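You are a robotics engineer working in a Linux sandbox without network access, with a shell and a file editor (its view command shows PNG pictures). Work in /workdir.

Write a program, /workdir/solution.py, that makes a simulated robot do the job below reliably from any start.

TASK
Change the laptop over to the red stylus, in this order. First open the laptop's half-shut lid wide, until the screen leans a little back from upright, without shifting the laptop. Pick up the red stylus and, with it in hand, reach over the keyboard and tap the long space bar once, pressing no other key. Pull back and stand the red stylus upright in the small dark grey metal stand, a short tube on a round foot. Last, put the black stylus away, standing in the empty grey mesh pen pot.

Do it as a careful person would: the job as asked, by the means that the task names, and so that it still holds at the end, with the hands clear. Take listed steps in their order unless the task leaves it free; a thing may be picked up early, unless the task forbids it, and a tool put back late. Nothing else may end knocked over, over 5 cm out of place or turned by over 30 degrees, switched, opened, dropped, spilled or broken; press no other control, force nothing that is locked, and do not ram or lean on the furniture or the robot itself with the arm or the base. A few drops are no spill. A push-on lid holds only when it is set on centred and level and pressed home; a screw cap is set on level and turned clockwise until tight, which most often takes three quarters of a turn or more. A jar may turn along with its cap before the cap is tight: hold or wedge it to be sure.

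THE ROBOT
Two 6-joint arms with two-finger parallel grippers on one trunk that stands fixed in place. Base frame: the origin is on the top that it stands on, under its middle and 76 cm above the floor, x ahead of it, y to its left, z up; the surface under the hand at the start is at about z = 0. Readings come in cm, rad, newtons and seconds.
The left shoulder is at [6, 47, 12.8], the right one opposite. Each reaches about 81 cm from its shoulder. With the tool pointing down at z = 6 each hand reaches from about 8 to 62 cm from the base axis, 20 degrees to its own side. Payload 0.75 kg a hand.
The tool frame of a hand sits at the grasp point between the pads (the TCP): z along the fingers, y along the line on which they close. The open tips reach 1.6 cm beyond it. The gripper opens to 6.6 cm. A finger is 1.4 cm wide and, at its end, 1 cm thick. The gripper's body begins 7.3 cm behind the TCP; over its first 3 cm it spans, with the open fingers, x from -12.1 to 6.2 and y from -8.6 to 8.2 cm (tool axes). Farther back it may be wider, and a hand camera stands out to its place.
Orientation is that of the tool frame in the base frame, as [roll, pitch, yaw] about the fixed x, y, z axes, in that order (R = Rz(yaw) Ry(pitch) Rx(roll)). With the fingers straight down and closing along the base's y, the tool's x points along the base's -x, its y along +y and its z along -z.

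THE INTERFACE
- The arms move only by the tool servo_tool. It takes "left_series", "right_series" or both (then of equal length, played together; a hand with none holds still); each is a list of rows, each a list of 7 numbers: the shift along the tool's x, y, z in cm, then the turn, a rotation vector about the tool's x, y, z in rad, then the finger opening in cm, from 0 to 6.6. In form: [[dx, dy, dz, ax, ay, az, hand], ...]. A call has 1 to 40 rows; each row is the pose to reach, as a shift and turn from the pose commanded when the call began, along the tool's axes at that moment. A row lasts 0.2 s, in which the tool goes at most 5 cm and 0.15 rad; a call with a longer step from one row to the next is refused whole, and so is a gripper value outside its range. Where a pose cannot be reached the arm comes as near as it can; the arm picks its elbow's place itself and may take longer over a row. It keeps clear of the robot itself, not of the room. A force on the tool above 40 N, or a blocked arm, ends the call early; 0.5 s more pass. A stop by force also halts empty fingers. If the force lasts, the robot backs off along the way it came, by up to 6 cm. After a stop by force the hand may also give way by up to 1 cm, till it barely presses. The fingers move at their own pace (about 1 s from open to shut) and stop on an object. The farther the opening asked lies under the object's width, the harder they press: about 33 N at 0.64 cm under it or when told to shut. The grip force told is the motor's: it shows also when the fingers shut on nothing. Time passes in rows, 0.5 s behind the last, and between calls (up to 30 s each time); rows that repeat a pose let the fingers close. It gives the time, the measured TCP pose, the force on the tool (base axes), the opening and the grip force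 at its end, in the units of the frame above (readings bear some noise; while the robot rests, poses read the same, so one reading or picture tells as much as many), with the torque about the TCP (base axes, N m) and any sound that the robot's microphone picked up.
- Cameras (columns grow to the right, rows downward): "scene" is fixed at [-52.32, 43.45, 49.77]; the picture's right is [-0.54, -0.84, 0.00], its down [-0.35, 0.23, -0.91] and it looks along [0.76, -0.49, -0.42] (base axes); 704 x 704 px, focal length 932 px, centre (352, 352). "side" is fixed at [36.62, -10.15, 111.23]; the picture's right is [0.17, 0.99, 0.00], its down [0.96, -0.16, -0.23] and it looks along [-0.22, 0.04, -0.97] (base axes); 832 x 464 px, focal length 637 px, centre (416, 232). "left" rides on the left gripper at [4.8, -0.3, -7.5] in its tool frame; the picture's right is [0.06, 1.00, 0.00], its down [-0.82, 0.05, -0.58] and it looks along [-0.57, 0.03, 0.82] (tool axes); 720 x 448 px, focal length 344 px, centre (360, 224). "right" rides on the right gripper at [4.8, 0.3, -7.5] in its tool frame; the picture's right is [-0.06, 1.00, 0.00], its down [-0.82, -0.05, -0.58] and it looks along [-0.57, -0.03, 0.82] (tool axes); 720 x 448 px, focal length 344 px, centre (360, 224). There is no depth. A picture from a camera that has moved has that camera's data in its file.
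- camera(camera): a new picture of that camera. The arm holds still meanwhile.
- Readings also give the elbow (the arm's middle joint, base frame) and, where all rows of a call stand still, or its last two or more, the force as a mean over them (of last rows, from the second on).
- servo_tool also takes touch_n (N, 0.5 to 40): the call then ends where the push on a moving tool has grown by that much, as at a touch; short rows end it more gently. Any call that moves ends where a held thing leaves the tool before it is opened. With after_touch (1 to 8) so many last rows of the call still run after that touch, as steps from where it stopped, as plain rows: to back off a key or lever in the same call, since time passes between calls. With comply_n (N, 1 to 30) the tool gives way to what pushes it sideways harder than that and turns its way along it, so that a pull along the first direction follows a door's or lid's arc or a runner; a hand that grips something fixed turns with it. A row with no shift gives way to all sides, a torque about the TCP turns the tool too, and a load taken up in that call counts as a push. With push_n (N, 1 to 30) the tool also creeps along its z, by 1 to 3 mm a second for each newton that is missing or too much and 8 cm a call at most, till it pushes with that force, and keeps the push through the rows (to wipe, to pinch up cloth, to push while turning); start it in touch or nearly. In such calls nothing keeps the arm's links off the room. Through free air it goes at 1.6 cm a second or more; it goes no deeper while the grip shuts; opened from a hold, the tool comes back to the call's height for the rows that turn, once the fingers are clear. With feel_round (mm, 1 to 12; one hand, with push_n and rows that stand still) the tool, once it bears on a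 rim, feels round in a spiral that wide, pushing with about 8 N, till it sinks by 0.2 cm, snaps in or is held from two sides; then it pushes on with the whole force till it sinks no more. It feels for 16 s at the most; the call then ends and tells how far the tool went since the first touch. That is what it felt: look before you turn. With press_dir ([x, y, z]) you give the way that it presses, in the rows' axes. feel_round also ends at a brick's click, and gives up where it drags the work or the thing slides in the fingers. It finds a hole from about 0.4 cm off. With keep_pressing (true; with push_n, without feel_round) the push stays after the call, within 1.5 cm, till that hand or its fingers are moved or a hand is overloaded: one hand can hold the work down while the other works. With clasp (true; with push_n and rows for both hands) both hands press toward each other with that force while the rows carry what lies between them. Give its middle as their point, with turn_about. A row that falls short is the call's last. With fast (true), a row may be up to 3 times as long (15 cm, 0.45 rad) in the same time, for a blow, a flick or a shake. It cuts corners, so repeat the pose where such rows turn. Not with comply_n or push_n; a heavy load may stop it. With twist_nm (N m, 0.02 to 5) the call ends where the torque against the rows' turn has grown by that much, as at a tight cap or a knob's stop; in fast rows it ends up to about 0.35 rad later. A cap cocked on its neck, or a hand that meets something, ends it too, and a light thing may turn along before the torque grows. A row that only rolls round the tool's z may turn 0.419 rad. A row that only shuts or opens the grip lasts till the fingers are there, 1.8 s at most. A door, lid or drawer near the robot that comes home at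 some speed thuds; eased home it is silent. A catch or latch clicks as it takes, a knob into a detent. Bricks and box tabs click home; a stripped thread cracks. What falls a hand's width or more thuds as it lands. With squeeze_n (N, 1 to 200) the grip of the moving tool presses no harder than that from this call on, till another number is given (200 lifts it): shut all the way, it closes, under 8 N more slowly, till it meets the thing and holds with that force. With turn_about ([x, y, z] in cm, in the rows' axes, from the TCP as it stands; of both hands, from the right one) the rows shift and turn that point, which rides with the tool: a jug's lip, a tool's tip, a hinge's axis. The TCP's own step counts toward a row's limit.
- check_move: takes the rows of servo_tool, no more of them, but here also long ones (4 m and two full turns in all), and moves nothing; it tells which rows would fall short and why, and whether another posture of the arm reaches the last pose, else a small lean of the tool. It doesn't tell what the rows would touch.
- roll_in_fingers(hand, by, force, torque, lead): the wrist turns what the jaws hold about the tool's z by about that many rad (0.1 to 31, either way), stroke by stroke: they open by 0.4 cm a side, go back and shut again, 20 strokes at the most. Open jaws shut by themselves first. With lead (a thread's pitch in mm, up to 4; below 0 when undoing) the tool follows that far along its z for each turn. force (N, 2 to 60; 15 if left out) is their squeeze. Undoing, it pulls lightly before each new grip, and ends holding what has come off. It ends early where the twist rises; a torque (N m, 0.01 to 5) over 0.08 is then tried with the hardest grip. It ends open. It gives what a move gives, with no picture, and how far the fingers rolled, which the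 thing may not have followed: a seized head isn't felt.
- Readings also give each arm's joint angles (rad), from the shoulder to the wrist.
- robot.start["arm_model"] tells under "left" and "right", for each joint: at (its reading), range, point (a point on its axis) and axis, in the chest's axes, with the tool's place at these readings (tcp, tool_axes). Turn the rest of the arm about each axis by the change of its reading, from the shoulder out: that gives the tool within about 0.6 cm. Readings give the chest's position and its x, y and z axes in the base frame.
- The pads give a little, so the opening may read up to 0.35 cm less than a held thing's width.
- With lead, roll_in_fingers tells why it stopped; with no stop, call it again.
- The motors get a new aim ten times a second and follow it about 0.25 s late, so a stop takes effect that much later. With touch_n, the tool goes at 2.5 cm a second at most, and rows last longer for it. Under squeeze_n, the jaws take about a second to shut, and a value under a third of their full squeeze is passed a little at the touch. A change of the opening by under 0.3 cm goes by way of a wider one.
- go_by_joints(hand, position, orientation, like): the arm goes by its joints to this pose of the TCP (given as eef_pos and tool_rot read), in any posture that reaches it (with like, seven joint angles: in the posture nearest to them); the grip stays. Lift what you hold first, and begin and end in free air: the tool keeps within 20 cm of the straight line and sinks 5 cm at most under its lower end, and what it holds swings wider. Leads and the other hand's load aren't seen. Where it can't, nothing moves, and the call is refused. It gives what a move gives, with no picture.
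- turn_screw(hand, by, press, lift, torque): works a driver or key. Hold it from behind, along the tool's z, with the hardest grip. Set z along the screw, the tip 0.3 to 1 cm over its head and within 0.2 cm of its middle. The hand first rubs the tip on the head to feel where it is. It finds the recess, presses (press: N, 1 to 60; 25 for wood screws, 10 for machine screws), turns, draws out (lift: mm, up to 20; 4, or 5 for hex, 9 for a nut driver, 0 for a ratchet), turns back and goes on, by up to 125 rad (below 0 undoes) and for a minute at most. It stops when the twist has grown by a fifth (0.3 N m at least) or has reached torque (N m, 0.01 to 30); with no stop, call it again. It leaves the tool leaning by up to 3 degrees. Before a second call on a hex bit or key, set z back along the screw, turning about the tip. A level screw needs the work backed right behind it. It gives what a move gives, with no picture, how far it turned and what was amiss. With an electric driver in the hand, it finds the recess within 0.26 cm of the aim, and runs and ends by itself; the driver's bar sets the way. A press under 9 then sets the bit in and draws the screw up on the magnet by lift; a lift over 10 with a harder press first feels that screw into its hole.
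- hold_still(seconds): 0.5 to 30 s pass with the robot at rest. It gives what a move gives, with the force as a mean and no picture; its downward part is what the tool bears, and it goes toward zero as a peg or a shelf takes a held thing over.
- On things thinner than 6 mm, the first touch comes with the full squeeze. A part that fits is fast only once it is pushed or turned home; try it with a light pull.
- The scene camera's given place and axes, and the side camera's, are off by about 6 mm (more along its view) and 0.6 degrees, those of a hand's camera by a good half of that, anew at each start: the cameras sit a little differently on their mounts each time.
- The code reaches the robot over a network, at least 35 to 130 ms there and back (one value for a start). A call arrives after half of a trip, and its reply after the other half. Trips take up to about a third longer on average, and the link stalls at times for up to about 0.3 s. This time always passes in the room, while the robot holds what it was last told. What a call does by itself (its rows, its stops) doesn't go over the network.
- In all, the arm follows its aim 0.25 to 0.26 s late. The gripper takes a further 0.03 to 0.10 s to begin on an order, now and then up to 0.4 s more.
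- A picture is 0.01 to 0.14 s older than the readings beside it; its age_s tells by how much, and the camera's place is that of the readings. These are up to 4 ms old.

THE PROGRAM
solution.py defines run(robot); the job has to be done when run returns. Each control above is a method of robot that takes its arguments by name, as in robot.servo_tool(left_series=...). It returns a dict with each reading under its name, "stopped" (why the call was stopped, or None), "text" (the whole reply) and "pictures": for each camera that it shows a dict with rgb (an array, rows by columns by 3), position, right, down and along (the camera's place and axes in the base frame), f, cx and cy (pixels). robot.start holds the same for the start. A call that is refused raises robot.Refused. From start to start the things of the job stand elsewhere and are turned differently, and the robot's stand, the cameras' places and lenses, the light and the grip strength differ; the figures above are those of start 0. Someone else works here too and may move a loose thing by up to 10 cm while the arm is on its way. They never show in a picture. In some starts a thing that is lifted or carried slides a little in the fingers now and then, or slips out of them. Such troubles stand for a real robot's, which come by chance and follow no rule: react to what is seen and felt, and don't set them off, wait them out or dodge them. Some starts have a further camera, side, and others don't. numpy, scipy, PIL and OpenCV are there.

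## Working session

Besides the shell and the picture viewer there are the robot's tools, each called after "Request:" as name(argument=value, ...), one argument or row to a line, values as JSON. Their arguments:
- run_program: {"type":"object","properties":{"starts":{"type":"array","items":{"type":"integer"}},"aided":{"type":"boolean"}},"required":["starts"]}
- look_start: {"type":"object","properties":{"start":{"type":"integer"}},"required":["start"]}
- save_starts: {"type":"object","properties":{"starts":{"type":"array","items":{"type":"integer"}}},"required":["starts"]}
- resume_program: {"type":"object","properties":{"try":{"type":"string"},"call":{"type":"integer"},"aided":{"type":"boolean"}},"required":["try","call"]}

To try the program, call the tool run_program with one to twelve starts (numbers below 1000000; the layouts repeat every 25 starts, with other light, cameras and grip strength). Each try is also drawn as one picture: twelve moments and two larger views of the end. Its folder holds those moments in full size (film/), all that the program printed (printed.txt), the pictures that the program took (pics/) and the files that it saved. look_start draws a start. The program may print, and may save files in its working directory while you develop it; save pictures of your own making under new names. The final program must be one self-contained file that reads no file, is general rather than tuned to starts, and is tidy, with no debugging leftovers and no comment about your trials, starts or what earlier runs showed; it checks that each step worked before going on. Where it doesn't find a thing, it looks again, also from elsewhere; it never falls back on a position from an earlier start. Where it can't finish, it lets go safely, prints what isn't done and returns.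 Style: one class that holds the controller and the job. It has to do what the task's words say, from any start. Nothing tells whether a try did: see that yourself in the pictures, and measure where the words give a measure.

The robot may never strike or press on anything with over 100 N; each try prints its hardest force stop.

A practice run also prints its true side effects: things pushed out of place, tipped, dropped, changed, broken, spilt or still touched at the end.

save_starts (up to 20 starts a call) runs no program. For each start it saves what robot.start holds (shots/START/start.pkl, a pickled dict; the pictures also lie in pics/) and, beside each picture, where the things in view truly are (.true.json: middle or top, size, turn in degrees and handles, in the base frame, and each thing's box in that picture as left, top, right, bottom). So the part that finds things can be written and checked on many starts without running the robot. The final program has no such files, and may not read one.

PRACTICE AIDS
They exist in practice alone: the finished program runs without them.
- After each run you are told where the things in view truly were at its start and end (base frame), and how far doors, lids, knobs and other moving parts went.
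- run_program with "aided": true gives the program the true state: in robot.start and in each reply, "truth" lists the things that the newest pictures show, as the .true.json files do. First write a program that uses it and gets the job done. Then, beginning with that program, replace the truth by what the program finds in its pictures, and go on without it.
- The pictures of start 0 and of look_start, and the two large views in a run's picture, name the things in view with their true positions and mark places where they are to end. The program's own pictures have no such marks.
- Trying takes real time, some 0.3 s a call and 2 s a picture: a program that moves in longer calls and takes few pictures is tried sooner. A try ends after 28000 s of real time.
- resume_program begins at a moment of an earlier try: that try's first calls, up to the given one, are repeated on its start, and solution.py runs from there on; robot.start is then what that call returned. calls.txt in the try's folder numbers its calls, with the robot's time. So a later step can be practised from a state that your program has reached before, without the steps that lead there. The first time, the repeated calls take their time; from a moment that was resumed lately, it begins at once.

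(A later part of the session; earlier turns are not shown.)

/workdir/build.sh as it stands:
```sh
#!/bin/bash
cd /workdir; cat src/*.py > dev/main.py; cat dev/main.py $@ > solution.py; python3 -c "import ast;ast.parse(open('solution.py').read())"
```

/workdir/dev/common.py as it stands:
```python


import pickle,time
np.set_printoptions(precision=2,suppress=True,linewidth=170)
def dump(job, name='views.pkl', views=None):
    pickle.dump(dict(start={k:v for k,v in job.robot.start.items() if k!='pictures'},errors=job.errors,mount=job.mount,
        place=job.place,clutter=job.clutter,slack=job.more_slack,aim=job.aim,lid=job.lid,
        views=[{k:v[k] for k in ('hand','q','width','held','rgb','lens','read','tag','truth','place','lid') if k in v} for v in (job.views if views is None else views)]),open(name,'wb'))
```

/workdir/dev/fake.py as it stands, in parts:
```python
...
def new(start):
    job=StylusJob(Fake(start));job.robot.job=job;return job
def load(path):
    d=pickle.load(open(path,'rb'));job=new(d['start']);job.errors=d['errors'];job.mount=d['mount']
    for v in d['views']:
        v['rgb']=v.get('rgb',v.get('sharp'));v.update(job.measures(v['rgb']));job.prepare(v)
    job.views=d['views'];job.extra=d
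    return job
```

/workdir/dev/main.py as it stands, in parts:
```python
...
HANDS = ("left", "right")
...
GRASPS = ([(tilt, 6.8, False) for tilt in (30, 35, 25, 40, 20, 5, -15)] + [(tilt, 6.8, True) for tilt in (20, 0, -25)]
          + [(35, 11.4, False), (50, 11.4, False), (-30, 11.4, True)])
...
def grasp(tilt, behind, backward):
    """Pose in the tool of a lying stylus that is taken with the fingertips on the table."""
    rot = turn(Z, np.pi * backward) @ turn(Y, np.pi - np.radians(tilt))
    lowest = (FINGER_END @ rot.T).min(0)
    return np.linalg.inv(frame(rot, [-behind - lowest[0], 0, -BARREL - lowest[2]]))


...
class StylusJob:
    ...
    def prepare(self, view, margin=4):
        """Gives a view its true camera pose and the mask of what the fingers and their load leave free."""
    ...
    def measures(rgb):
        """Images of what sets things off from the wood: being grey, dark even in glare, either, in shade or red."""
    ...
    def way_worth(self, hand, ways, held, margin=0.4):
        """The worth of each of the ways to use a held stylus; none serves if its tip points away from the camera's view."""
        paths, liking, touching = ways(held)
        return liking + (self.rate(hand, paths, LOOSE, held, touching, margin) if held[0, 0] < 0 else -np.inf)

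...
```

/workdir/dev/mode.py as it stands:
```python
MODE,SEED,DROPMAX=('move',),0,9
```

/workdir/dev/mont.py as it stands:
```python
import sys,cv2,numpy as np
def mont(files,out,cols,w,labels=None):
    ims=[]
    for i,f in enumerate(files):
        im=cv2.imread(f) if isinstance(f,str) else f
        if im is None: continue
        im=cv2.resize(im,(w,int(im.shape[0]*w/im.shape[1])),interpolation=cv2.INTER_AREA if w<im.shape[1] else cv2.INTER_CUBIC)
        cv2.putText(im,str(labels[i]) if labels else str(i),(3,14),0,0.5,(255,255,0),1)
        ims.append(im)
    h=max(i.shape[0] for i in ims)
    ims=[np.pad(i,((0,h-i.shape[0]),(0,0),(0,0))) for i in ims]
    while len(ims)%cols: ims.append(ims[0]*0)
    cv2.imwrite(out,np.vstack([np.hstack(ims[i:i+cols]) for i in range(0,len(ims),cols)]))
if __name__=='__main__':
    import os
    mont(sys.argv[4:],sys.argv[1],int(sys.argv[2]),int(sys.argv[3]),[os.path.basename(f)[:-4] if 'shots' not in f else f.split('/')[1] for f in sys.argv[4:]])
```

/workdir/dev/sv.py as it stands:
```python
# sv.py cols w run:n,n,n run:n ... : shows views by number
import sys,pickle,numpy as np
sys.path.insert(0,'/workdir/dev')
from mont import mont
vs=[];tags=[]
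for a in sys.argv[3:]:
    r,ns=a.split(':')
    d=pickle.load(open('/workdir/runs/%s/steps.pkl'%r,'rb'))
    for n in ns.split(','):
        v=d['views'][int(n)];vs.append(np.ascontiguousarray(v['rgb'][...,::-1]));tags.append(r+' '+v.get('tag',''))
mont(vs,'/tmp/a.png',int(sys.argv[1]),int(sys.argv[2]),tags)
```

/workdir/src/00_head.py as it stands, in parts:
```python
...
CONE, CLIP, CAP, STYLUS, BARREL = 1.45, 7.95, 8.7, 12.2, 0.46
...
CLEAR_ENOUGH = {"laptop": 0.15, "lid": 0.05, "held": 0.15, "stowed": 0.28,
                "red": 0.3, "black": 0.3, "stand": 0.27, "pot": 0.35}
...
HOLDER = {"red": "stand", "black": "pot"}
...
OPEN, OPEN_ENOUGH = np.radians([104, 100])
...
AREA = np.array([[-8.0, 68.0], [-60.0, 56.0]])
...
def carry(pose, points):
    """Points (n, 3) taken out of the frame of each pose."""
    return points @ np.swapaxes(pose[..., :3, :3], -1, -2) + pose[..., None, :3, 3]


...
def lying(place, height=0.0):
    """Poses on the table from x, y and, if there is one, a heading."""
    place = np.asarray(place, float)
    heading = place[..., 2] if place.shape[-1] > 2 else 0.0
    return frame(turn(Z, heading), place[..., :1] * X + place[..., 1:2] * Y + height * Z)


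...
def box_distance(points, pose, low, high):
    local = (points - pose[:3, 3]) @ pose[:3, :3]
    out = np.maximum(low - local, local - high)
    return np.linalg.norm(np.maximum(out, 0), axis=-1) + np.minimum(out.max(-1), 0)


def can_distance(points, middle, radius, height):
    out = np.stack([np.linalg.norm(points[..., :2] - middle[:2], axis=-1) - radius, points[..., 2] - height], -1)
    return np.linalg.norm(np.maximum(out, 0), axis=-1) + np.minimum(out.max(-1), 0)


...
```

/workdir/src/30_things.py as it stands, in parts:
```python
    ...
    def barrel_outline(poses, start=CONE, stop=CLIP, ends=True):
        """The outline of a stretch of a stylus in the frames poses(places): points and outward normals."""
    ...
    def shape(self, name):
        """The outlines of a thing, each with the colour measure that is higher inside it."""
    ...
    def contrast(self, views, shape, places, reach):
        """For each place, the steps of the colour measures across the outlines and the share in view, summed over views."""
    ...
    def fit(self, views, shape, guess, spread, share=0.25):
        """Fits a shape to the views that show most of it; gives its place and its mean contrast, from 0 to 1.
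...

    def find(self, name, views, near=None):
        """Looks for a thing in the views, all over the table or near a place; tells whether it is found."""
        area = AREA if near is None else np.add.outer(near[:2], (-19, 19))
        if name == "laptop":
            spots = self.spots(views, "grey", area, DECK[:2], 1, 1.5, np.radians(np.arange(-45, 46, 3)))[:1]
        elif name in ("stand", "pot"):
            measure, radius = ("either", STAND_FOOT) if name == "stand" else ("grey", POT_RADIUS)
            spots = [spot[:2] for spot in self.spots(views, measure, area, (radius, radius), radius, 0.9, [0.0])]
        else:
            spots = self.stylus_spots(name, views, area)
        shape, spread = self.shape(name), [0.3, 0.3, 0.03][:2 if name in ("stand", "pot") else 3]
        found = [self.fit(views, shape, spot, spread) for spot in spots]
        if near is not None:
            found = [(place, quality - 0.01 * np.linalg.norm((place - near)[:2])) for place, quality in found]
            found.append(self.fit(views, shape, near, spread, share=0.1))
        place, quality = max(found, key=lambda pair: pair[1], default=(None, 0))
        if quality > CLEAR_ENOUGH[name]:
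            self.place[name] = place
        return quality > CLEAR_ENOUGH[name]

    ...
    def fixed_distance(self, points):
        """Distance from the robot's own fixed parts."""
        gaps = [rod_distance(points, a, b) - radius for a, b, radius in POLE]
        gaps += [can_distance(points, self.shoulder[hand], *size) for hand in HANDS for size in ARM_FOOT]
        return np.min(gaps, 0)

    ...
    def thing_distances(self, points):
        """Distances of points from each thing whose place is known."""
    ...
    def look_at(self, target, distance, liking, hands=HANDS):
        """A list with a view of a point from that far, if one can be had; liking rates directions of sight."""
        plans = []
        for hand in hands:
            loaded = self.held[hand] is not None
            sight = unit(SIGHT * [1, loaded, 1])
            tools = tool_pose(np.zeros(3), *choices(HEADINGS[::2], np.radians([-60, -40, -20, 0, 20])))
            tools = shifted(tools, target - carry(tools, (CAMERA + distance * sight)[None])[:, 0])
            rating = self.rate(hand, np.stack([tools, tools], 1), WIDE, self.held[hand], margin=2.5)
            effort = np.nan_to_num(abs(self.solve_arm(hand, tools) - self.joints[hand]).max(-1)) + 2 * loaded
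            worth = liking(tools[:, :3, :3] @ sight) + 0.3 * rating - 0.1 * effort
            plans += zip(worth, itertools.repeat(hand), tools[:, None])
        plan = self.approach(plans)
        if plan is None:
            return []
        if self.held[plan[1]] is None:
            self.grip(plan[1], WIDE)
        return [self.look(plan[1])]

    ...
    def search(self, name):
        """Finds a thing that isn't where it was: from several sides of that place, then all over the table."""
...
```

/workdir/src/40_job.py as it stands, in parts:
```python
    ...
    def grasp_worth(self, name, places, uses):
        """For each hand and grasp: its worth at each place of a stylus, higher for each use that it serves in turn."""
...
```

```bash
cd /workdir; python3 - <<'E'
def sub(f,a,b):
    s=open(f).read();assert s.count(a)==1,(f,a,s.count(a));open(f,'w').write(s.replace(a,b))
H,K,C,T,J=['src/'+n for n in('00_head.py','10_kin.py','20_cal.py','30_things.py','40_job.py')]
sub(T,'''    def find(self, name, views, near=None):
''','''    def cap_behind(self, views, place):
        """The place of a stylus, turned end for end about its barrel if the views show the cap at the other end."""
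        places = np.array([place, place + (STYLUS - CONE - CAP) * lying(place)[:3, 0] + np.pi * Z])
        cap = self.barrel_outline(lying_stylus, STYLUS - 1.7, STYLUS, ends=False)
        total, count = self.contrast(views, [(cap, "grey")], places, 0.3)
        return places[np.argmax(total / np.maximum(count, 0.5) + [0.25, 0])]

    def find(self, name, views, near=None):
''')
sub(T,'''            self.place[name] = place
        return quality > CLEAR_ENOUGH[name]''','''            self.place[name] = self.cap_behind(views, place) if name in HOLDER else place
        return quality > CLEAR_ENOUGH[name]''')
sub(J,'''        if plan is None:
            raise RuntimeError(f"no hand can take''','''        if plan is None:
            self.missing = name
            raise RuntimeError(f"no hand can take''')
E
./build.sh; cd dev; cat > g4.py <<'E'
from fake import *
job=load('/workdir/runs/025_start121/steps.pkl');V=job.views
for ns in([35],[36,37],[36],[37],[38],[39]):
    job.place=dict(V[38]['place']);print(ns,job.find('black',[V[n] for n in ns],job.place['black']),job.place['black']*[1,1,57.3])
E
python3 g4.py
cat > cover.py <<'E'
# planner coverage for moved things
from fake import *
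L=pickle.load(open('layouts.pkl','rb'));mount=pickle.load(open('../runs/008_start5/steps.pkl','rb'))['mount'];rng=np.random.default_rng(1)
def setup(s):
    d=L[s];job=new(pickle.load(open(f'../shots/{s}/start.pkl','rb')));job.mount=mount
    job.place={n:np.r_[p[:2],np.radians(p[2]+180)] for n,p in zip(('red','black'),d['sty'])}
    job.place.update(stand=np.array(d['stand']),pot=np.array(d['pot']),laptop=np.r_[d['laptop'],np.radians(5)]);job.lid=OPEN
    g=np.stack(np.mgrid[:76,:116,:28],-1)+np.r_[AREA[:,0],0]+.25;l=np.array(d['laptop'])
    job.clutter=np.minimum(can_distance(g,l+[-7,-57],6,10.5),box_distance(g,lying(np.r_[l+[-27.5,-36],0]),-np.array([6,3.5,4]),np.array([6,3.5,4])))
    return job
if __name__=='__main__':
  R=[]
  for s in range(25):
    job=setup(s)
    for name in('red','black'):
        if name=='black': job.stowed.add('red')
        p0=job.place.pop(name);n=60
        a,r=rng.uniform(0,6.3,n),rng.uniform(3,10,n);P=p0+np.c_[r*np.cos(a),r*np.sin(a),rng.uniform(-.5,.5,n)]
        sp=carry(lying(P,BARREL),np.outer(np.linspace(-.5,.5,9),STYLUS*X))
        D={'fixed':job.fixed_distance(sp),**job.thing_distances(sp)};D['pot']=can_distance(sp,job.place['pot'],4,9);room=np.min(list(D.values()),(0,2))-BARREL
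        who=np.array(list(D))[np.min(list(D.values()),2).argmin(0)]
        W=np.array([w for w,_,_ in job.grasp_worth(name,P,())]).max(0)
        R+=[(s,name,P[i],room[i],who[i],W[i]) for i in range(n) if room[i]>0.3]
        job.place[name]=p0
  pickle.dump(R,open('/tmp/R.pkl','wb'))
  room=np.array([r[3] for r in R]);W=np.array([r[5] for r in R])
  for lo,hi in((.3,1),(1,2),(2,3),(3,5),(5,99)):
    m=(room>lo)&(room<=hi);print(lo,hi,m.sum(),'none %.2f cap %.2f'%(np.mean(W[m]==-np.inf),np.mean(np.isfinite(W[m])&(W[m]<-4))))
  for r in R:
    if r[5]==-np.inf and r[3]>1.5: print(r[0],r[1],r[2]*[1,1,57],'%.1f'%r[3],r[4])
E
python3 cover.py | head -70
```

```text
[35] True [16.58 24.51 83.71]
[36, 37] True [ 16.82  26.57 263.78]
[36] True [ 16.84  26.55 263.85]
[37] True [ 16.79  26.62 263.9 ]
[38] True [ 16.83  26.51 263.79]
[39] True [ 16.81  26.55 263.69]
0.3 1 116 none 0.14 cap 0.04
1 2 200 none 0.11 cap 0.04
2 3 238 none 0.03 cap 0.05
3 5 533 none 0.00 cap 0.02
5 99 1383 none 0.00 cap 0.00
0 red [19.84  1.54 21.12] 2.0 stand
1 red [ 8.69 -1.58 57.62] 1.9 fixed
2 red [ 8.31 -1.85 85.11] 2.2 fixed
2 red [  7.05   5.96 102.14] 1.9 fixed
5 black [24.71 21.52 95.9 ] 1.8 laptop
6 red [26.66  4.7  92.93] 1.7 laptop
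7 black [  7.86   2.3  302.12] 1.6 fixed
9 red [  7.98   0.63 269.18] 1.7 fixed
12 red [ 18.57  -8.33 224.86] 1.5 laptop
13 black [  5.91  33.54 187.35] 1.9 fixed
13 black [ 13.69  36.14 223.31] 1.7 fixed
15 red [  3.27  14.63 247.18] 2.0 black
18 red [ 8.44 -2.64 49.79] 1.9 fixed
18 black [30.48 13.1  88.49] 1.7 laptop
19 red [ 32.37  -5.38 274.2 ] 1.6 laptop
19 red [ 30.77   6.08 274.91] 2.1 laptop
19 red [ 31.45  -5.02 274.68] 2.4 laptop
20 red [ 7.84  5.37 97.84] 2.3 fixed
20 red [ 8.17 -1.67 56.75] 1.5 fixed
```

```bash
cd /workdir/dev; cat > cover2.py <<'E'
from cover import *
for s in range(25):
    job=setup(s)
    for name,ways,rad in(('stand',job.stand_ways,2.4),('pot',job.pot_ways,4)):
        if name=='pot': job.stowed.add('red');job.place.pop('black')
        else: job.place.pop('red')
        p0=job.place.pop(name);bad=[];n=0
        for k in range(8):
            a,r=rng.uniform(0,6.3),rng.uniform(5,10);p=p0+r*np.array([np.cos(a),np.sin(a)])
            job.place.pop(name,None);st=job.stowed
            sp=np.r_[p,1][None];room=np.min([job.fixed_distance(sp),*job.thing_distances(sp).values()])-rad
            if room<1: continue
            job.place[name]=p;n+=1
            ok=any(job.way_worth(h,ways,grasp(*g),.6).max()>-np.inf for g in GRASPS[:5] for h in HANDS[::-1])
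            if not ok: bad.append((p.round(),round(float(room),1)))
        job.place[name]=p0
        if bad: print(s,name,n,bad,flush=True)
E
time python3 cover2.py; cd ..; echo "MODE,SEED,DROPMAX=('drop',),0,8" > dev/mode.py; ./build.sh dev/common.py dev/faults.py dev/mode.py dev/t_log.py
```

```text
real	0m58.379s
user	0m56.935s
sys	0m1.556s
```

Request:
run_program(
  starts=[148,150,152,158,161,163],
)

```text
start 148: the program ran to its end; ended at 357 s after 303 calls; force stops 0; side effects: none; picture: runs/026_start148/film.png
truly, at the start (base frame, cm): laptop lid middle [42.2, 15.2, 7.8], turned to 35.0 degrees (shut 0.0, open 105.0); stylus middle [9.5, 12.4, 0.5], turned 178.0 degrees; space bar middle [39.5, 17.3, 1.1], slid to -0.0 (shut 0.0, open 0.1); stylus stand top [30.5, -8.8, 0.8], turned -92.0 degrees; stylus middle [5.4, 23.0, 0.5], turned -14.0 degrees; pens top [29.6, -26.9, 0.4], turned -147.0 degrees; mug middle [33.0, -41.0, 5.3], turned 115.0 degrees; coaster middle [33.8, -42.6, 0.3], turned -90.0 degrees; teaspoon middle [35.0, -50.5, 0.7], turned -6.0 degrees; pen pot middle [29.6, -26.9, 4.9], turned -147.0 degrees; lid middle [53.0, -71.0, 21.0], turned -90.0 degrees; kitchen timer dial middle [38.0, -68.0, 4.8], turned to 0.0 degrees (shut 0.0, open 355.0); sticky notes middle [46.0, -47.0, 0.5], turned -76.0 degrees; trackpad middle [33.5, 14.4, 0.8], slid to -0.0 (shut 0.0, open 0.1); left alt key middle [39.0, 23.0, 1.1], slid to -0.0 (shut 0.0, open 0.1); fn key middle [38.8, 24.9, 1.1], slid to -0.0 (shut 0.0, open 0.1)
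truly, at the end (base frame, cm): laptop lid middle [54.3, 16.3, 11.6], turned to 104.5 degrees (shut 0.0, open 105.0); stylus middle [30.5, -8.9, 6.9], turned -115.0 degrees; space bar middle [39.5, 17.3, 1.1], slid to -0.0 (shut 0.0, open 0.1); stylus stand top [30.5, -8.7, 0.8], turned -92.0 degrees; stylus middle [28.3, -25.2, 6.4], turned 128.0 degrees; pens top [29.5, -26.9, 0.4], turned -147.0 degrees; mug middle [33.0, -41.0, 5.3], turned 115.0 degrees; coaster middle [33.8, -42.6, 0.3], turned -90.0 degrees; teaspoon middle [35.0, -50.5, 0.7], turned -6.0 degrees; pen pot middle [29.5, -26.9, 4.9], turned -147.0 degrees; lid middle [53.0, -71.0, 21.0], turned -90.0 degrees; kitchen timer dial middle [38.0, -68.0, 4.8], turned to 0.0 degrees (shut 0.0, open 355.0); sticky notes middle [46.0, -47.0, 0.5], turned -76.0 degrees; charging cord middle [22.3, 63.4, 0.2]; memory card middle [19.2, -31.5, 0.1], turned -20.0 degrees; kitchen timer middle [38.0, -68.0, 1.7], turned -100.0 degrees
truly, parts that move: laptop lid turns from 0 (shut) to 105 (open) degrees: 35 at the start, 35 to 104.5 on the way, 104.5 at the end; space bar slides from 0 (shut) to 1 (open) mm: -0 at the start, -0 to -0 on the way, -0 at the end; kitchen timer dial turns from 0 (shut) to 355 (open) degrees: 0 at the start, 0 to 0 on the way, 0 at the end; trackpad slides from 0 (shut) to 1 (open) mm: -0 at the start, -0 to -0 on the way, -0 at the end; left alt key slides from 0 (shut) to 1 (open) mm: -0 at the start, -0 to -0 on the way, -0 at the end; fn key slides from 0 (shut) to 1 (open) mm: -0 at the start, -0 to -0 on the way, -0 at the end; letter z key slides from 0 (shut) to 1 (open) mm: -0 at the start, -0 to -0 on the way, -0 at the end; letter x key slides from 0 (shut) to 1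 (open) mm: -0 at the start, -0 to -0 on the way, -0 at the end
Trying to tap the space bar: the red stylus slipped out of the fingers.
Trying to put the black stylus in the pen pot: the black stylus slipped out of the fingers.
All steps are done.

start 150: the program ran to its end; ended at 653 s after 623 calls; force stops 0; side effects: spare stylus was dropped, not set down; picture: runs/026_start150/film.png
truly, at the start (base frame, cm): laptop lid middle [42.2, 10.2, 7.8], turned to 35.0 degrees (shut 0.0, open 105.0); stylus middle [15.1, 8.8, 0.5], turned -160.0 degrees; space bar middle [39.5, 12.3, 1.1], slid to -0.0 (shut 0.0, open 0.1); stylus stand top [21.6, -3.0, 0.8], turned 25.0 degrees; stylus middle [9.6, 26.5, 0.5], turned -135.0 degrees; pens top [38.0, -28.2, 0.4], turned 24.0 degrees; mug middle [33.0, -46.0, 5.3], turned 115.0 degrees; coaster middle [33.8, -47.6, 0.3], turned -90.0 degrees; fn key middle [38.8, 19.9, 1.1], slid to -0.0 (shut 0.0, open 0.1); left alt key middle [39.0, 18.0, 1.1], slid to -0.0 (shut 0.0, open 0.1); left ctrl key middle [38.6, 22.3, 1.1], slid to -0.0 (shut 0.0, open 0.1); teaspoon middle [35.0, -55.5, 0.7], turned -6.0 degrees; trackpad middle [33.5, 9.4, 0.8], slid to -0.0 (shut 0.0, open 0.1); letter z key middle [40.9, 18.7, 1.1], slid to -0.0 (shut 0.0, open 0.1); left shift key middle [40.6, 21.8, 1.1], slid to -0.0 (shut 0.0, open 0.1); letter x key middle [41.0, 16.8, 1.1], slid to -0.0 (shut 0.0, open 0.1)
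truly, at the end (base frame, cm): laptop lid middle [54.2, 11.2, 11.7], turned to 104.0 degrees (shut 0.0, open 105.0); stylus middle [43.1, 8.5, 1.9], turned 7.0 degrees; space bar middle [39.5, 12.3, 1.1], slid to -0.0 (shut 0.0, open 0.1); stylus stand top [21.6, -3.0, 0.8], turned 25.0 degrees; stylus middle [9.6, 26.5, 0.5], turned -135.0 degrees; pens top [38.0, -28.2, 0.4], turned 24.0 degrees; mug middle [33.0, -46.0, 5.3], turned 115.0 degrees; coaster middle [33.8, -47.6, 0.3], turned -90.0 degrees; charging plug middle [30.0, 52.6, 0.4], turned -180.0 degrees; teaspoon middle [35.0, -55.5, 0.7], turned -6.0 degrees; pen pot middle [38.0, -28.2, 4.9], turned 24.0 degrees; charging cord middle [22.3, 58.4, 0.2]; memory card middle [19.2, -36.5, 0.1], turned -20.0 degrees; sticky notes middle [46.0, -52.0, 0.5], turned -76.0 degrees; lid middle [53.0, -76.0, 21.0], turned -90.0 degrees; kitchen timer dial middle [38.0, -73.0, 4.8], turned to 0.0 degrees (shut 0.0, open 355.0)
truly, parts that move: laptop lid turns from 0 (shut) to 105 (open) degrees: 35 at the start, 35 to 104 on the way, 104 at the end; space bar slides from 0 (shut) to 1 (open) mm: -0 at the start, -0 to -0 on the way, -0 at the end; fn key slides from 0 (shut) to 1 (open) mm: -0 at the start, -0 to -0 on the way, -0 at the end; left alt key slides from 0 (shut) to 1 (open) mm: -0 at the start, -0 to -0 on the way, -0 at the end; left ctrl key slides from 0 (shut) to 1 (open) mm: -0 at the start, -0 to -0 on the way, -0 at the end; trackpad slides from 0 (shut) to 1 (open) mm: -0 at the start, -0 to -0 on the way, -0 at the end; letter z key slides from 0 (shut) to 1 (open) mm: -0 at the start, -0 to -0 on the way, -0 at the end; left shift key slides from 0 (shut) to 1 (open) mm: -0 at the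 start, -0 to -0 on the way, -0 at the end
Trying to tap the space bar: the red stylus slipped out of the fingers.
Trying to tap the space bar: the red stylus can't be found.
Trying to tap the space bar: the red stylus can't be found.
Trying to tap the space bar: the red stylus can't be found.
Trying to tap the space bar: the red stylus can't be found.
Trying to tap the space bar: the red stylus can't be found.
Trying to tap the space bar: the red stylus can't be found.
Not done: tap the space bar; stand the red stylus in the stand; put the black stylus in the pen pot.

start 152: the program ran to its end; ended at 368 s after 327 calls; force stops 0; side effects: none; picture: runs/026_start152/film.png
truly, at the start (base frame, cm): laptop lid middle [42.2, 15.2, 7.8], turned to 35.0 degrees (shut 0.0, open 105.0); stylus middle [10.3, 3.2, 0.5], turned -72.0 degrees; space bar middle [39.5, 17.3, 1.1], slid to -0.0 (shut 0.0, open 0.1); stylus stand top [28.7, -9.2, 0.8], turned -82.0 degrees; stylus middle [15.8, 28.1, 0.5], turned -69.0 degrees; pens top [40.1, -25.5, 0.4], turned 113.0 degrees; mug middle [33.0, -41.0, 5.3], turned 115.0 degrees; coaster middle [33.8, -42.6, 0.3], turned -90.0 degrees; teaspoon middle [35.0, -50.5, 0.7], turned -6.0 degrees; trackpad middle [33.5, 14.4, 0.8], slid to -0.0 (shut 0.0, open 0.1); left alt key middle [39.0, 23.0, 1.1], slid to -0.0 (shut 0.0, open 0.1); fn key middle [38.8, 24.9, 1.1], slid to -0.0 (shut 0.0, open 0.1); left ctrl key middle [38.6, 27.3, 1.1], slid to -0.0 (shut 0.0, open 0.1); letter x key middle [41.0, 21.8, 1.1], slid to -0.0 (shut 0.0, open 0.1); letter c key middle [41.2, 19.9, 1.1], slid to -0.0 (shut 0.0, open 0.1); letter z key middle [40.9, 23.7, 1.1], slid to -0.0 (shut 0.0, open 0.1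)
truly, at the end (base frame, cm): laptop lid middle [54.3, 16.2, 11.6], turned to 104.3 degrees (shut 0.0, open 105.0); stylus middle [28.5, -8.9, 6.9], turned 155.0 degrees; space bar middle [39.5, 17.3, 1.1], slid to -0.0 (shut 0.0, open 0.1); stylus stand top [28.7, -9.2, 0.8], turned -82.0 degrees; stylus middle [41.2, -26.1, 6.1], turned -43.0 degrees; pens top [40.1, -25.5, 0.4], turned 113.0 degrees; mug middle [33.0, -41.0, 5.3], turned 115.0 degrees; coaster middle [33.8, -42.6, 0.3], turned -90.0 degrees; teaspoon middle [35.0, -50.5, 0.7], turned -6.0 degrees; lid middle [53.0, -71.0, 21.0], turned -90.0 degrees; kitchen timer dial middle [38.0, -68.0, 4.8], turned to 0.0 degrees (shut 0.0, open 355.0); sticky notes middle [46.0, -47.0, 0.5], turned -76.0 degrees; pen pot middle [40.1, -25.5, 4.9], turned 113.0 degrees; charging cord middle [22.3, 63.4, 0.2]; memory card middle [19.2, -31.5, 0.1], turned -20.0 degrees; kitchen timer middle [38.0, -68.0, 1.7], turned -100.0 degrees
truly, parts that move: laptop lid turns from 0 (shut) to 105 (open) degrees: 35 at the start, 35 to 104.3 on the way, 104.3 at the end; space bar slides from 0 (shut) to 1 (open) mm: -0 at the start, -0 to -0 on the way, -0 at the end; trackpad slides from 0 (shut) to 1 (open) mm: -0 at the start, -0 to -0 on the way, -0 at the end; left alt key slides from 0 (shut) to 1 (open) mm: -0 at the start, -0 to -0 on the way, -0 at the end; fn key slides from 0 (shut) to 1 (open) mm: -0 at the start, -0 to -0 on the way, -0 at the end; left ctrl key slides from 0 (shut) to 1 (open) mm: -0 at the start, -0 to -0 on the way, -0 at the end; letter x key slides from 0 (shut) to 1 (open) mm: -0 at the start, -0 to -0 on the way, -0 at the end; letter c key slides from 0 (shut) to 1 (open) mm: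 -0 at the start, -0 to -0 on the way, -0 at the end
Trying to tap the space bar: the red stylus slipped out of the fingers.
Trying to put the black stylus in the pen pot: the black stylus slipped out of the fingers.
All steps are done.

start 158: the program ran to its end; ended at 872 s after 760 calls; force stops 0; side effects: none; picture: runs/026_start158/film.png
truly, at the start (base frame, cm): laptop lid middle [42.2, 10.2, 7.8], turned to 35.0 degrees (shut 0.0, open 105.0); stylus middle [11.8, -0.8, 0.5], turned 140.0 degrees; space bar middle [39.5, 12.3, 1.1], slid to -0.0 (shut 0.0, open 0.1); stylus stand top [2.7, -11.7, 0.8], turned 113.0 degrees; stylus middle [19.2, 26.4, 0.5], turned 22.0 degrees; pens top [28.9, -14.2, 0.4], turned -81.0 degrees; mug middle [33.0, -46.0, 5.3], turned 115.0 degrees; coaster middle [33.8, -47.6, 0.3], turned -90.0 degrees; left ctrl key middle [38.6, 22.3, 1.1], slid to -0.0 (shut 0.0, open 0.1); fn key middle [38.8, 19.9, 1.1], slid to -0.0 (shut 0.0, open 0.1); left alt key middle [39.0, 18.0, 1.1], slid to -0.0 (shut 0.0, open 0.1); teaspoon middle [35.0, -55.5, 0.7], turned -6.0 degrees; left shift key middle [40.6, 21.8, 1.1], slid to -0.0 (shut 0.0, open 0.1); letter z key middle [40.9, 18.7, 1.1], slid to -0.0 (shut 0.0, open 0.1); letter x key middle [41.0, 16.8, 1.1], slid to -0.0 (shut 0.0, open 0.1); trackpad middle [33.5, 9.4, 0.8], slid to -0.0 (shut 0.0, open 0.1)
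truly, at the end (base frame, cm): laptop lid middle [54.3, 11.2, 11.6], turned to 104.3 degrees (shut 0.0, open 105.0); stylus middle [2.5, -11.9, 6.9], turned -78.0 degrees; space bar middle [39.5, 12.3, 1.1], slid to -0.0 (shut 0.0, open 0.1); stylus stand top [2.7, -11.7, 0.8], turned 113.0 degrees; stylus middle [32.6, 0.4, 1.3], turned -173.0 degrees; pens top [28.9, -14.2, 0.4], turned -81.0 degrees; mug middle [33.0, -46.0, 5.3], turned 115.0 degrees; coaster middle [33.8, -47.6, 0.3], turned -90.0 degrees; charging plug middle [30.0, 52.6, 0.4], turned -180.0 degrees; teaspoon middle [35.0, -55.5, 0.7], turned -6.0 degrees; charging cord middle [22.3, 58.4, 0.2]; memory card middle [19.2, -36.5, 0.1], turned -20.0 degrees; sticky notes middle [46.0, -52.0, 0.5], turned -76.0 degrees; lid middle [53.0, -76.0, 21.0], turned -90.0 degrees; kitchen timer dial middle [38.0, -73.0, 4.8], turned to 0.0 degrees (shut 0.0, open 355.0); tumbler middle [52.0, -64.0, 4.6], turned -90.0 degrees
truly, parts that move: laptop lid turns from 0 (shut) to 105 (open) degrees: 35 at the start, 35 to 104.3 on the way, 104.3 at the end; space bar slides from 0 (shut) to 1 (open) mm: -0 at the start, -0 to -0 on the way, -0 at the end; left ctrl key slides from 0 (shut) to 1 (open) mm: -0 at the start, -0 to -0 on the way, -0 at the end; fn key slides from 0 (shut) to 1 (open) mm: -0 at the start, -0 to -0 on the way, -0 at the end; left alt key slides from 0 (shut) to 1 (open) mm: -0 at the start, -0 to -0 on the way, -0 at the end; left shift key slides from 0 (shut) to 1 (open) mm: -0 at the start, -0 to -0 on the way, -0 at the end; letter z key slides from 0 (shut) to 1 (open) mm: -0 at the start, -0 to -0 on the way, -0 at the end; letter x key slides from 0 (shut) to 1 (open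) mm: -0 at the start, -0 to -0 on the way, -0 at the end
Trying to tap the space bar: the red stylus slipped out of the fingers.
Trying to put the black stylus in the pen pot: the black stylus slipped out of the fingers.
Trying to put the black stylus in the pen pot: the black stylus can't be found.
Trying to put the black stylus in the pen pot: the black stylus can't be found.
Trying to put the black stylus in the pen pot: the black stylus can't be found.
Trying to put the black stylus in the pen pot: the black stylus can't be found.
Trying to put the black stylus in the pen pot: the black stylus can't be found.
Trying to put the black stylus in the pen pot: the black stylus can't be found.
Not done: put the black stylus in the pen pot.

start 161: the program ran to its end; ended at 344 s after 294 calls; force stops 0; side effects: none; picture: runs/026_start161/film.png
truly, at the start (base frame, cm): laptop lid middle [47.2, 10.2, 7.8], turned to 35.0 degrees (shut 0.0, open 105.0); stylus middle [12.8, -2.0, 0.5], turned -121.0 degrees; space bar middle [44.5, 12.3, 1.1], slid to -0.0 (shut 0.0, open 0.1); stylus stand top [28.9, -21.7, 0.8], turned -21.0 degrees; stylus middle [12.8, 14.6, 0.5], turned 142.0 degrees; pens top [46.8, -21.6, 0.4], turned -55.0 degrees; stylus stand middle [28.9, -21.7, 2.5], turned -21.0 degrees; trackpad middle [38.5, 9.4, 0.8], slid to -0.0 (shut 0.0, open 0.1); computer mouse middle [17.5, -26.0, 1.9], turned 6.0 degrees; left alt key middle [44.0, 18.0, 1.1], slid to -0.0 (shut 0.0, open 0.1); pen pot middle [46.8, -21.6, 4.9], turned -55.0 degrees; fn key middle [43.8, 19.9, 1.1], slid to -0.0 (shut 0.0, open 0.1); right alt key middle [45.0, 6.6, 1.1], slid to -0.0 (shut 0.0, open 0.1); left ctrl key middle [43.6, 22.3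, 1.1], slid to -0.0 (shut 0.0, open 0.1); letter c key middle [46.2, 14.9, 1.1], slid to -0.0 (shut 0.0, open 0.1); letter v key middle [46.4, 13.0, 1.1], slid to -0.0 (shut 0.0, open 0.1)
truly, at the end (base frame, cm): laptop lid middle [59.1, 11.2, 11.7], turned to 103.6 degrees (shut 0.0, open 105.0); stylus middle [29.3, -21.8, 6.9], turned -32.0 degrees; space bar middle [44.5, 12.3, 1.1], slid to -0.0 (shut 0.0, open 0.1); stylus stand top [28.8, -21.6, 0.8], turned -21.0 degrees; stylus middle [49.0, -21.4, 6.4], turned -7.0 degrees; pens top [46.9, -21.6, 0.4], turned -55.0 degrees; mug middle [38.0, -46.0, 5.3], turned 115.0 degrees; charging plug middle [35.0, 52.6, 0.4], turned -180.0 degrees; coaster middle [38.8, -47.6, 0.3], turned -90.0 degrees; charging cord middle [27.3, 58.4, 0.2]; memory card middle [24.2, -36.5, 0.1], turned -20.0 degrees; teaspoon middle [40.0, -55.5, 0.7], turned -6.0 degrees; sticky notes middle [51.0, -52.0, 0.5], turned -76.0 degrees; computer mouse middle [17.5, -26.0, 1.9], turned 6.0 degrees; stylus stand middle [28.8, -21.6, 2.5], turned -21.0 degrees; notebook middle [23.0, -70.0, 0.7], turned -98.0 degrees
truly, parts that move: laptop lid turns from 0 (shut) to 105 (open) degrees: 35 at the start, 35 to 103.6 on the way, 103.6 at the end; space bar slides from 0 (shut) to 1 (open) mm: -0 at the start, -0 to -0 on the way, -0 at the end; trackpad slides from 0 (shut) to 1 (open) mm: -0 at the start, -0 to -0 on the way, -0 at the end; left alt key slides from 0 (shut) to 1 (open) mm: -0 at the start, -0 to -0 on the way, -0 at the end; fn key slides from 0 (shut) to 1 (open) mm: -0 at the start, -0 to -0 on the way, -0 at the end; right alt key slides from 0 (shut) to 1 (open) mm: -0 at the start, -0 to -0 on the way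, -0 at the end; left ctrl key slides from 0 (shut) to 1 (open) mm: -0 at the start, -0 to -0 on the way, -0 at the end; letter c key slides from 0 (shut) to 1 (open) mm: -0 at the start, -0 to -0 on the way, -0 at the end
Trying to tap the space bar: the red stylus slipped out of the fingers.
Trying to put the black stylus in the pen pot: the black stylus slipped out of the fingers.
All steps are done.

start 163: the program ran to its end; ended at 339 s after 281 calls; force stops 0; side effects: none; picture: runs/026_start163/film.png
truly, at the start (base frame, cm): laptop lid middle [47.2, 10.2, 7.8], turned to 35.0 degrees (shut 0.0, open 105.0); stylus middle [13.2, 11.5, 0.5], turned -158.0 degrees; space bar middle [44.5, 12.3, 1.1], slid to -0.0 (shut 0.0, open 0.1); stylus stand top [9.8, -12.0, 0.8], turned 100.0 degrees; stylus middle [13.1, 29.2, 0.5], turned 28.0 degrees; pens top [34.0, -16.8, 0.4], turned 82.0 degrees; mug middle [38.0, -46.0, 5.3], turned 115.0 degrees; coaster middle [38.8, -47.6, 0.3], turned -90.0 degrees; memory card middle [24.2, -36.5, 0.1], turned -20.0 degrees; left ctrl key middle [43.6, 22.3, 1.1], slid to -0.0 (shut 0.0, open 0.1); fn key middle [43.8, 19.9, 1.1], slid to -0.0 (shut 0.0, open 0.1); trackpad middle [38.5, 9.4, 0.8], slid to -0.0 (shut 0.0, open 0.1); left alt key middle [44.0, 18.0, 1.1], slid to -0.0 (shut 0.0, open 0.1); teaspoon middle [40.0, -55.5, 0.7], turned -6.0 degrees; left shift key middle [45.6, 21.8, 1.1], slid to -0.0 (shut 0.0, open 0.1); letter z key middle [45.9, 18.7, 1.1], slid to -0.0 (shut 0.0, open 0.1)
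truly, at the end (base frame, cm): laptop lid middle [59.3, 11.2, 11.6], turned to 104.4 degrees (shut 0.0, open 105.0); stylus middle [10.1, -12.2, 6.9], turned -64.0 degrees; space bar middle [44.5, 12.3, 1.1], slid to -0.0 (shut 0.0, open 0.1); stylus stand top [9.8, -11.8, 0.8], turned 100.0 degrees; stylus middle [34.3, -14.9, 6.2], turned 88.0 degrees; pens top [34.0, -16.8, 0.4], turned 82.0 degrees; mug middle [38.0, -46.0, 5.3], turned 115.0 degrees; charging plug middle [35.0, 52.6, 0.4], turned -180.0 degrees; coaster middle [38.8, -47.6, 0.3], turned -90.0 degrees; charging cord middle [27.3, 58.4, 0.2]; memory card middle [24.2, -36.5, 0.1], turned -20.0 degrees; teaspoon middle [40.0, -55.5, 0.7], turned -6.0 degrees; sticky notes middle [51.0, -52.0, 0.5], turned -76.0 degrees; computer mouse middle [17.5, -26.0, 1.9], turned 6.0 degrees; notebook middle [23.0, -70.0, 0.7], turned -98.0 degrees; kitchen timer dial middle [43.0, -73.0, 4.8], turned to 0.0 degrees (shut 0.0, open 355.0)
truly, parts that move: laptop lid turns from 0 (shut) to 105 (open) degrees: 35 at the start, 35 to 104.4 on the way, 104.4 at the end; space bar slides from 0 (shut) to 1 (open) mm: -0 at the start, -0 to -0 on the way, -0 at the end; left ctrl key slides from 0 (shut) to 1 (open) mm: -0 at the start, -0 to -0 on the way, -0 at the end; fn key slides from 0 (shut) to 1 (open) mm: -0 at the start, -0 to -0 on the way, -0 at the end; trackpad slides from 0 (shut) to 1 (open) mm: -0 at the start, -0 to -0 on the way, -0 at the end; left alt key slides from 0 (shut) to 1 (open) mm: -0 at the start, -0 to -0 on the way, -0 at the end; left shift key slides from 0 (shut) to 1 (open) mm: -0 at the start, -0 to -0 on the way, -0 at the end; letter z key slides from 0 (shut) to 1 (open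) mm: -0 at the start, -0 to -0 on the way, -0 at the end
Trying to tap the space bar: the red stylus slipped out of the fingers.
Trying to put the black stylus in the pen pot: the black stylus slipped out of the fingers.
All steps are done.
```

```bash
cd /workdir; for s in 148 150 152 158 161 163; do echo $s; grep -E "FAULT|find .*(False|v[0-9]+,)|SHORT|NO WAY" runs/026_start$s/log.txt | sed -n 6,13p | sed -E 's/ +/ /g' | cut -c1-130; done; cd dev; python3 - <<'E'
import pickle
for s in (150,158):
    d=pickle.load(open('../runs/026_start%d/steps.pkl'%s,'rb'));print([v['tag'] for v in d['views'][21:56]])
E
```

```text
148
 168 FAULT drop red tip [15.25 12.74 7.47] dir [ 1. -0.03 -0. ]
 178 find red v23,24 [ 9.04 12.87 -0.03] -> True [ 9.06 13.02 -1.36] [0.72, 0.72]
 266 FAULT drop black tip [10.73 11.75 8.43] dir [-0.86 0.5 -0.01]
 281 find black v36,37 [16.16 8.63 2.61] -> True [ 16.22 8.68 149.57] [0.57, 0.57]
 310 find pot v42 [ 29.63 -26.79] -> False [ 29.63 -26.79] [0.49, 0.25]
 328 find pot v43,44 [ 29.63 -26.79] -> True [ 29.56 -26.69] [0.72, 0.71]
150
 167 FAULT drop red tip [40.19 0.94 12.43] dir [ 0. -0.18 -0.98]
 180 find red v24,25 [40.17 1.99 -1.58] -> False [ 40.17 1.99 -90.48] [0.07]
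 185 find red v24,25,26 [40.17 1.99 -1.58] -> False [ 40.17 1.99 -90.48] [0.05]
 247 find red v24,25,26,27 -> False [ 40.17 1.99 -90.48] []
 258 find red v45,46 [40.17 1.99 -1.58] -> False [ 40.17 1.99 -90.48] [0.07]
 261 find red v45,46,47 [40.17 1.99 -1.58] -> False [ 40.17 1.99 -90.48] [0.08]
 318 find red v45,46,47,48 -> False [ 40.17 1.99 -90.48] []
 334 find red v65,66 [40.17 1.99 -1.58] -> False [ 40.17 1.99 -90.48] [0.07]
152
 169 FAULT drop red tip [11.43 11.03 8.37] dir [-0.87 0.5 -0.01]
 183 find red v24,25 [16.72 8. 2.62] -> True [ 16.85 7.93 152.42] [0.64, 0.64]
 263 FAULT drop black tip [11.33 24.44 9.49] dir [-0.63 0.77 0.09]
 277 find black v37,38 [15.04 19.58 2.26] -> True [ 14.8 19.43 130.4 ] [0.68, 0.68]
158
 186 FAULT drop red tip [11.31 8.28 8.41] dir [-0.5 0.86 -0. ]
 205 find red v24,25 [14.33 2.95 2.1 ] -> True [ 14.25 3.03 113.78] [0.72, 0.72]
 243 travel right [ 2.39 0.54 1.35 -0.94 1.81 -1.12] -> NO WAY
 307 FAULT drop black tip [39.47 3.14 9.88] dir [ 0.61 0.08 -0.79]
 322 find black v37,38 [35.87 2.44 0.68] -> False [35.87 2.44 38.73] [0.07]
 327 find black v37,38,39 [35.87 2.44 0.68] -> False [35.87 2.44 38.73] [0.06]
 397 find black v37,38,39,40 -> False [35.87 2.44 38.73] []
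 415 find black v58,59 [35.87 2.44 0.68] -> False [35.87 2.44 38.73] [0.06]
161
 178 FAULT drop red tip [27.31 34.96 3.49] dir [0.87 0.5 0. ]
 190 find red v25,26 [21.95 31.93 0.52] -> True [21.99 31.98 29.7 ] [0.52, 0.52]
 281 FAULT drop black tip [21.41 -3.64 8.33] dir [ 0.87 -0.5 -0.01]
 296 find black v38,39 [16.07 -0.66 -0.52] -> True [ 12.59 -9.1 345.62] [0.65, 0.0]
163
 171 FAULT drop red tip [18.92 14.19 7.51] dir [ 0.92 0.39 -0.01]
 182 find red v23,24 [13.32 11.83 0.39] -> True [13.21 11.93 21.01] [0.65, 0.65]
 270 FAULT drop black tip [41.77 -3.83 14.31] dir [-0.03 0.17 -0.98]
 284 find black v36,37 [42. -4.98 1.75] -> True [ 41.64 -13.03 94.84] [0.42, 0.03]
['21 pick', '22 pick', '23 pick', '24 look_at', '25 look_at', '26 look_at', '27 sweep', '28 sweep', '29 sweep', '30 sweep', '31 sweep', '32 sweep', '33 sweep', '34 sweep', '35 sweep', '36 sweep', '37 sweep', '38 sweep', '39 sweep', '40 sweep', '41 sweep', '42 sweep', '43 sweep', '44 sweep', '45 look_at', '46 look_at', '47 look_at', '48 sweep', '49 sweep', '50 sweep', '51 sweep', '52 sweep', '53 sweep', '54 sweep', '55 sweep']
['21 pick', '22 pick', '23 pick', '24 look_at', '25 look_at', '26 pick', '27 pick', '28 pick', '29 line_up', '30 line_up', '31 line_up', '32 line_up', '33 stow', '34 pick', '35 pick', '36 pick', '37 look_at', '38 look_at', '39 look_at', '40 sweep', '41 sweep', '42 sweep', '43 sweep', '44 sweep', '45 sweep', '46 sweep', '47 sweep', '48 sweep', '49 sweep', '50 sweep', '51 sweep', '52 sweep', '53 sweep', '54 sweep', '55 sweep']
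```

```bash
cd /workdir/dev; cat > g5.py <<'E'
import glob,re,pickle,numpy as np
L=pickle.load(open('layouts.pkl','rb'))
for f in sorted(glob.glob('../runs/0[12]*/log.txt')):
    s=int(f.split('start')[1].split('/')[0]);d=L[s%25];t=open(f).read();P={}
    for n in('laptop','red','black','stand','pot'):
        m=re.search(r'find %s v0\S* -> True \[(.*?)\]'%n,t)
        if m: P[n]=np.array(m.group(1).split(),float)[:2]
    if len(P)<5: continue
    T=dict(laptop=d['laptop'],red=d['sty'][0][:2],black=d['sty'][1][:2],stand=d['stand'],pot=d['pot'])
    e={n:np.linalg.norm(P[n]-np.array(T[n])[:2]) for n in P}
    sl=[np.array(m.split(),float) for m in re.findall(r'measure_held v\d+ -> True \[(.*?)\] q',t)]
    sl=[(round(float(c[0]),1),round(float(c[3]))) for c in sl if len(c)==5 and(abs(c[0])>.35 or abs(c[3])>3)]
    if max(e.values())>1.3 or sl: print(f[8:20],{k:round(float(v),1) for k,v in e.items() if v>1.3},sl)
E
python3 g5.py; python3 sv.py 3 430 026_start148:41,42,43 026_start150:24,25 026_start158:37
```

```text
014_start17/ {} [(-0.6, 0), (-0.7, 0), (-0.7, 1), (0.7, 0), (-1.6, -5)]
014_start2/l {} [(0.4, 0), (-1.0, 0), (-0.8, -3)]
014_start9/l {} [(-0.7, -1)]
015_start51/ {} [(0.6, 0)]
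022_start103 {} [(-0.5, -2)]
022_start105 {'pot': 1.3} []
025_start121 {} [(-0.4, 7)]
026_start152 {} [(-0.4, 1)]
```

View /tmp/a.png

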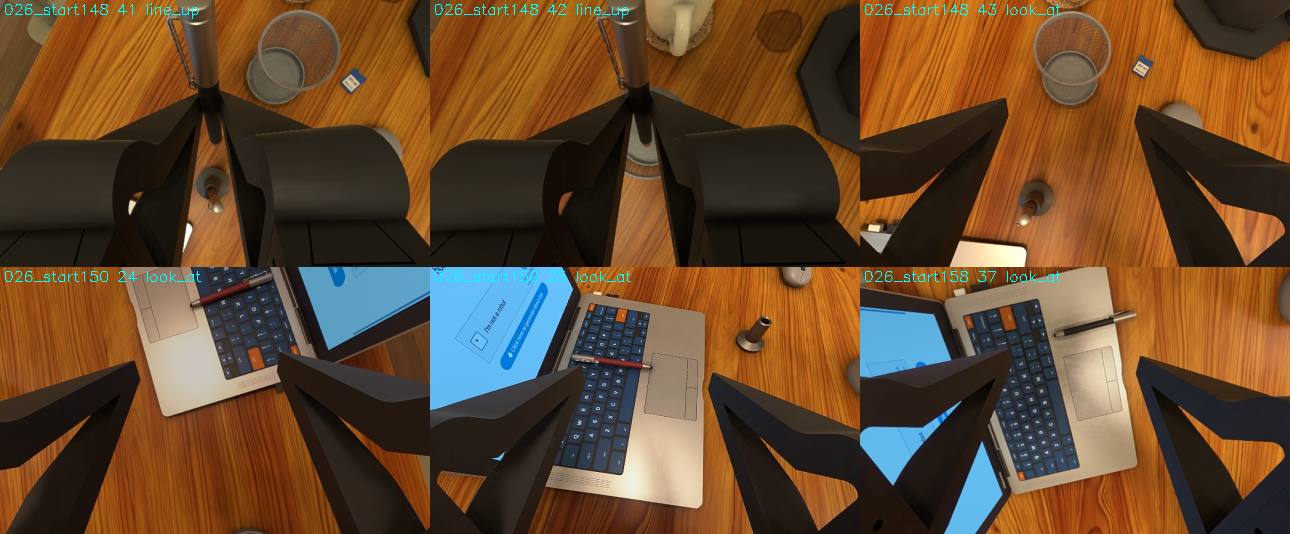

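```bash
cd /workdir/dev; cat > g6.py <<'E'
from fake import *
import glob
R={'pot':[],'stand':[],'laptop':[]}
for f in sorted(glob.glob('/workdir/runs/01[456]*/steps.pkl')+glob.glob('/workdir/runs/02[256]*/steps.pkl')):
    d=pickle.load(open(f,'rb'));job=new(d['start']);job.errors=d['errors'];job.mount=d['mount'];V=d['views'];job.lid=OPEN
    for a,v in zip(V,V[1:]):
        if 'line_up' in v['tag'] and 'line_up' in a['tag'] and v['held'] is not None:
            v.update(job.measures(v['rgb']));job.prepare(v);tip=(v['tool']@v['held'])[:3,3]
            for n in R:
                if np.linalg.norm(tip[:2]-v['place'][n][:2])<3:
                    sh=job.shape(n);p,q=job.fit([v],sh,v['place'][n],[.3,.3,.03][:len(v['place'][n])],share=.1);c=job.contrast([v],sh,p[None],.2)[1][0]
                    neg=[job.fit([v],sh,v['place'][n]+np.r_[dd,0][:len(p)],[.3,.3,.03][:len(p)],share=.1)[1] for dd in([4,0],[-4,0],[0,4],[0,-4])]
                    R[n].append((round(q,2),round(c,2),round(max(neg),2),f[14:26],v['tag']))
    del d,V
for n in R:
    A=np.array([r[:3] for r in R[n]]);print(n,len(A));print(np.percentile(A,[0,10,50,90,100],axis=0).T)
    for r in sorted(R[n])[:5]: print('  ',*r)
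E
python3 g6.py
```

```text
pot 34
[[0.33 0.57 0.77 0.94 1.  ]
 [0.12 0.12 0.23 0.33 0.34]
 [0.07 0.1  0.15 0.23 0.33]]
   0.33 0.12 0.12 026_start148 42 line_up
   0.48 0.16 0.07 014_start9/s 37 line_up
   0.56 0.28 0.2 022_start115 41 line_up
   0.57 0.31 0.19 015_start47/ 45 line_up
   0.58 0.31 0.24 016_start47/ 41 line_up
stand 39
[[0.31 0.43 0.55 0.62 0.75]
 [0.26 0.34 0.45 0.51 0.58]
 [0.   0.02 0.09 0.13 0.16]]
   0.31 0.58 0.1 025_start118 33 line_up
   0.37 0.49 0.11 022_start105 27 line_up
   0.38 0.49 0.09 014_start0/s 27 line_up
   0.38 0.54 0.02 015_start51/ 27 line_up
   0.44 0.48 0.1 022_start106 27 line_up
laptop 33
[[0.36 0.41 0.8  0.86 0.88]
 [0.19 0.2  0.21 0.34 0.37]
 [0.26 0.38 0.69 0.82 0.83]]
   0.36 0.29 0.39 026_start161 31 line_up
   0.38 0.28 0.26 026_start152 30 line_up
   0.41 0.27 0.29 022_start107 25 line_up
   0.41 0.36 0.31 015_start45/ 239 line_up
   0.42 0.25 0.39 026_start158 30 line_up
```

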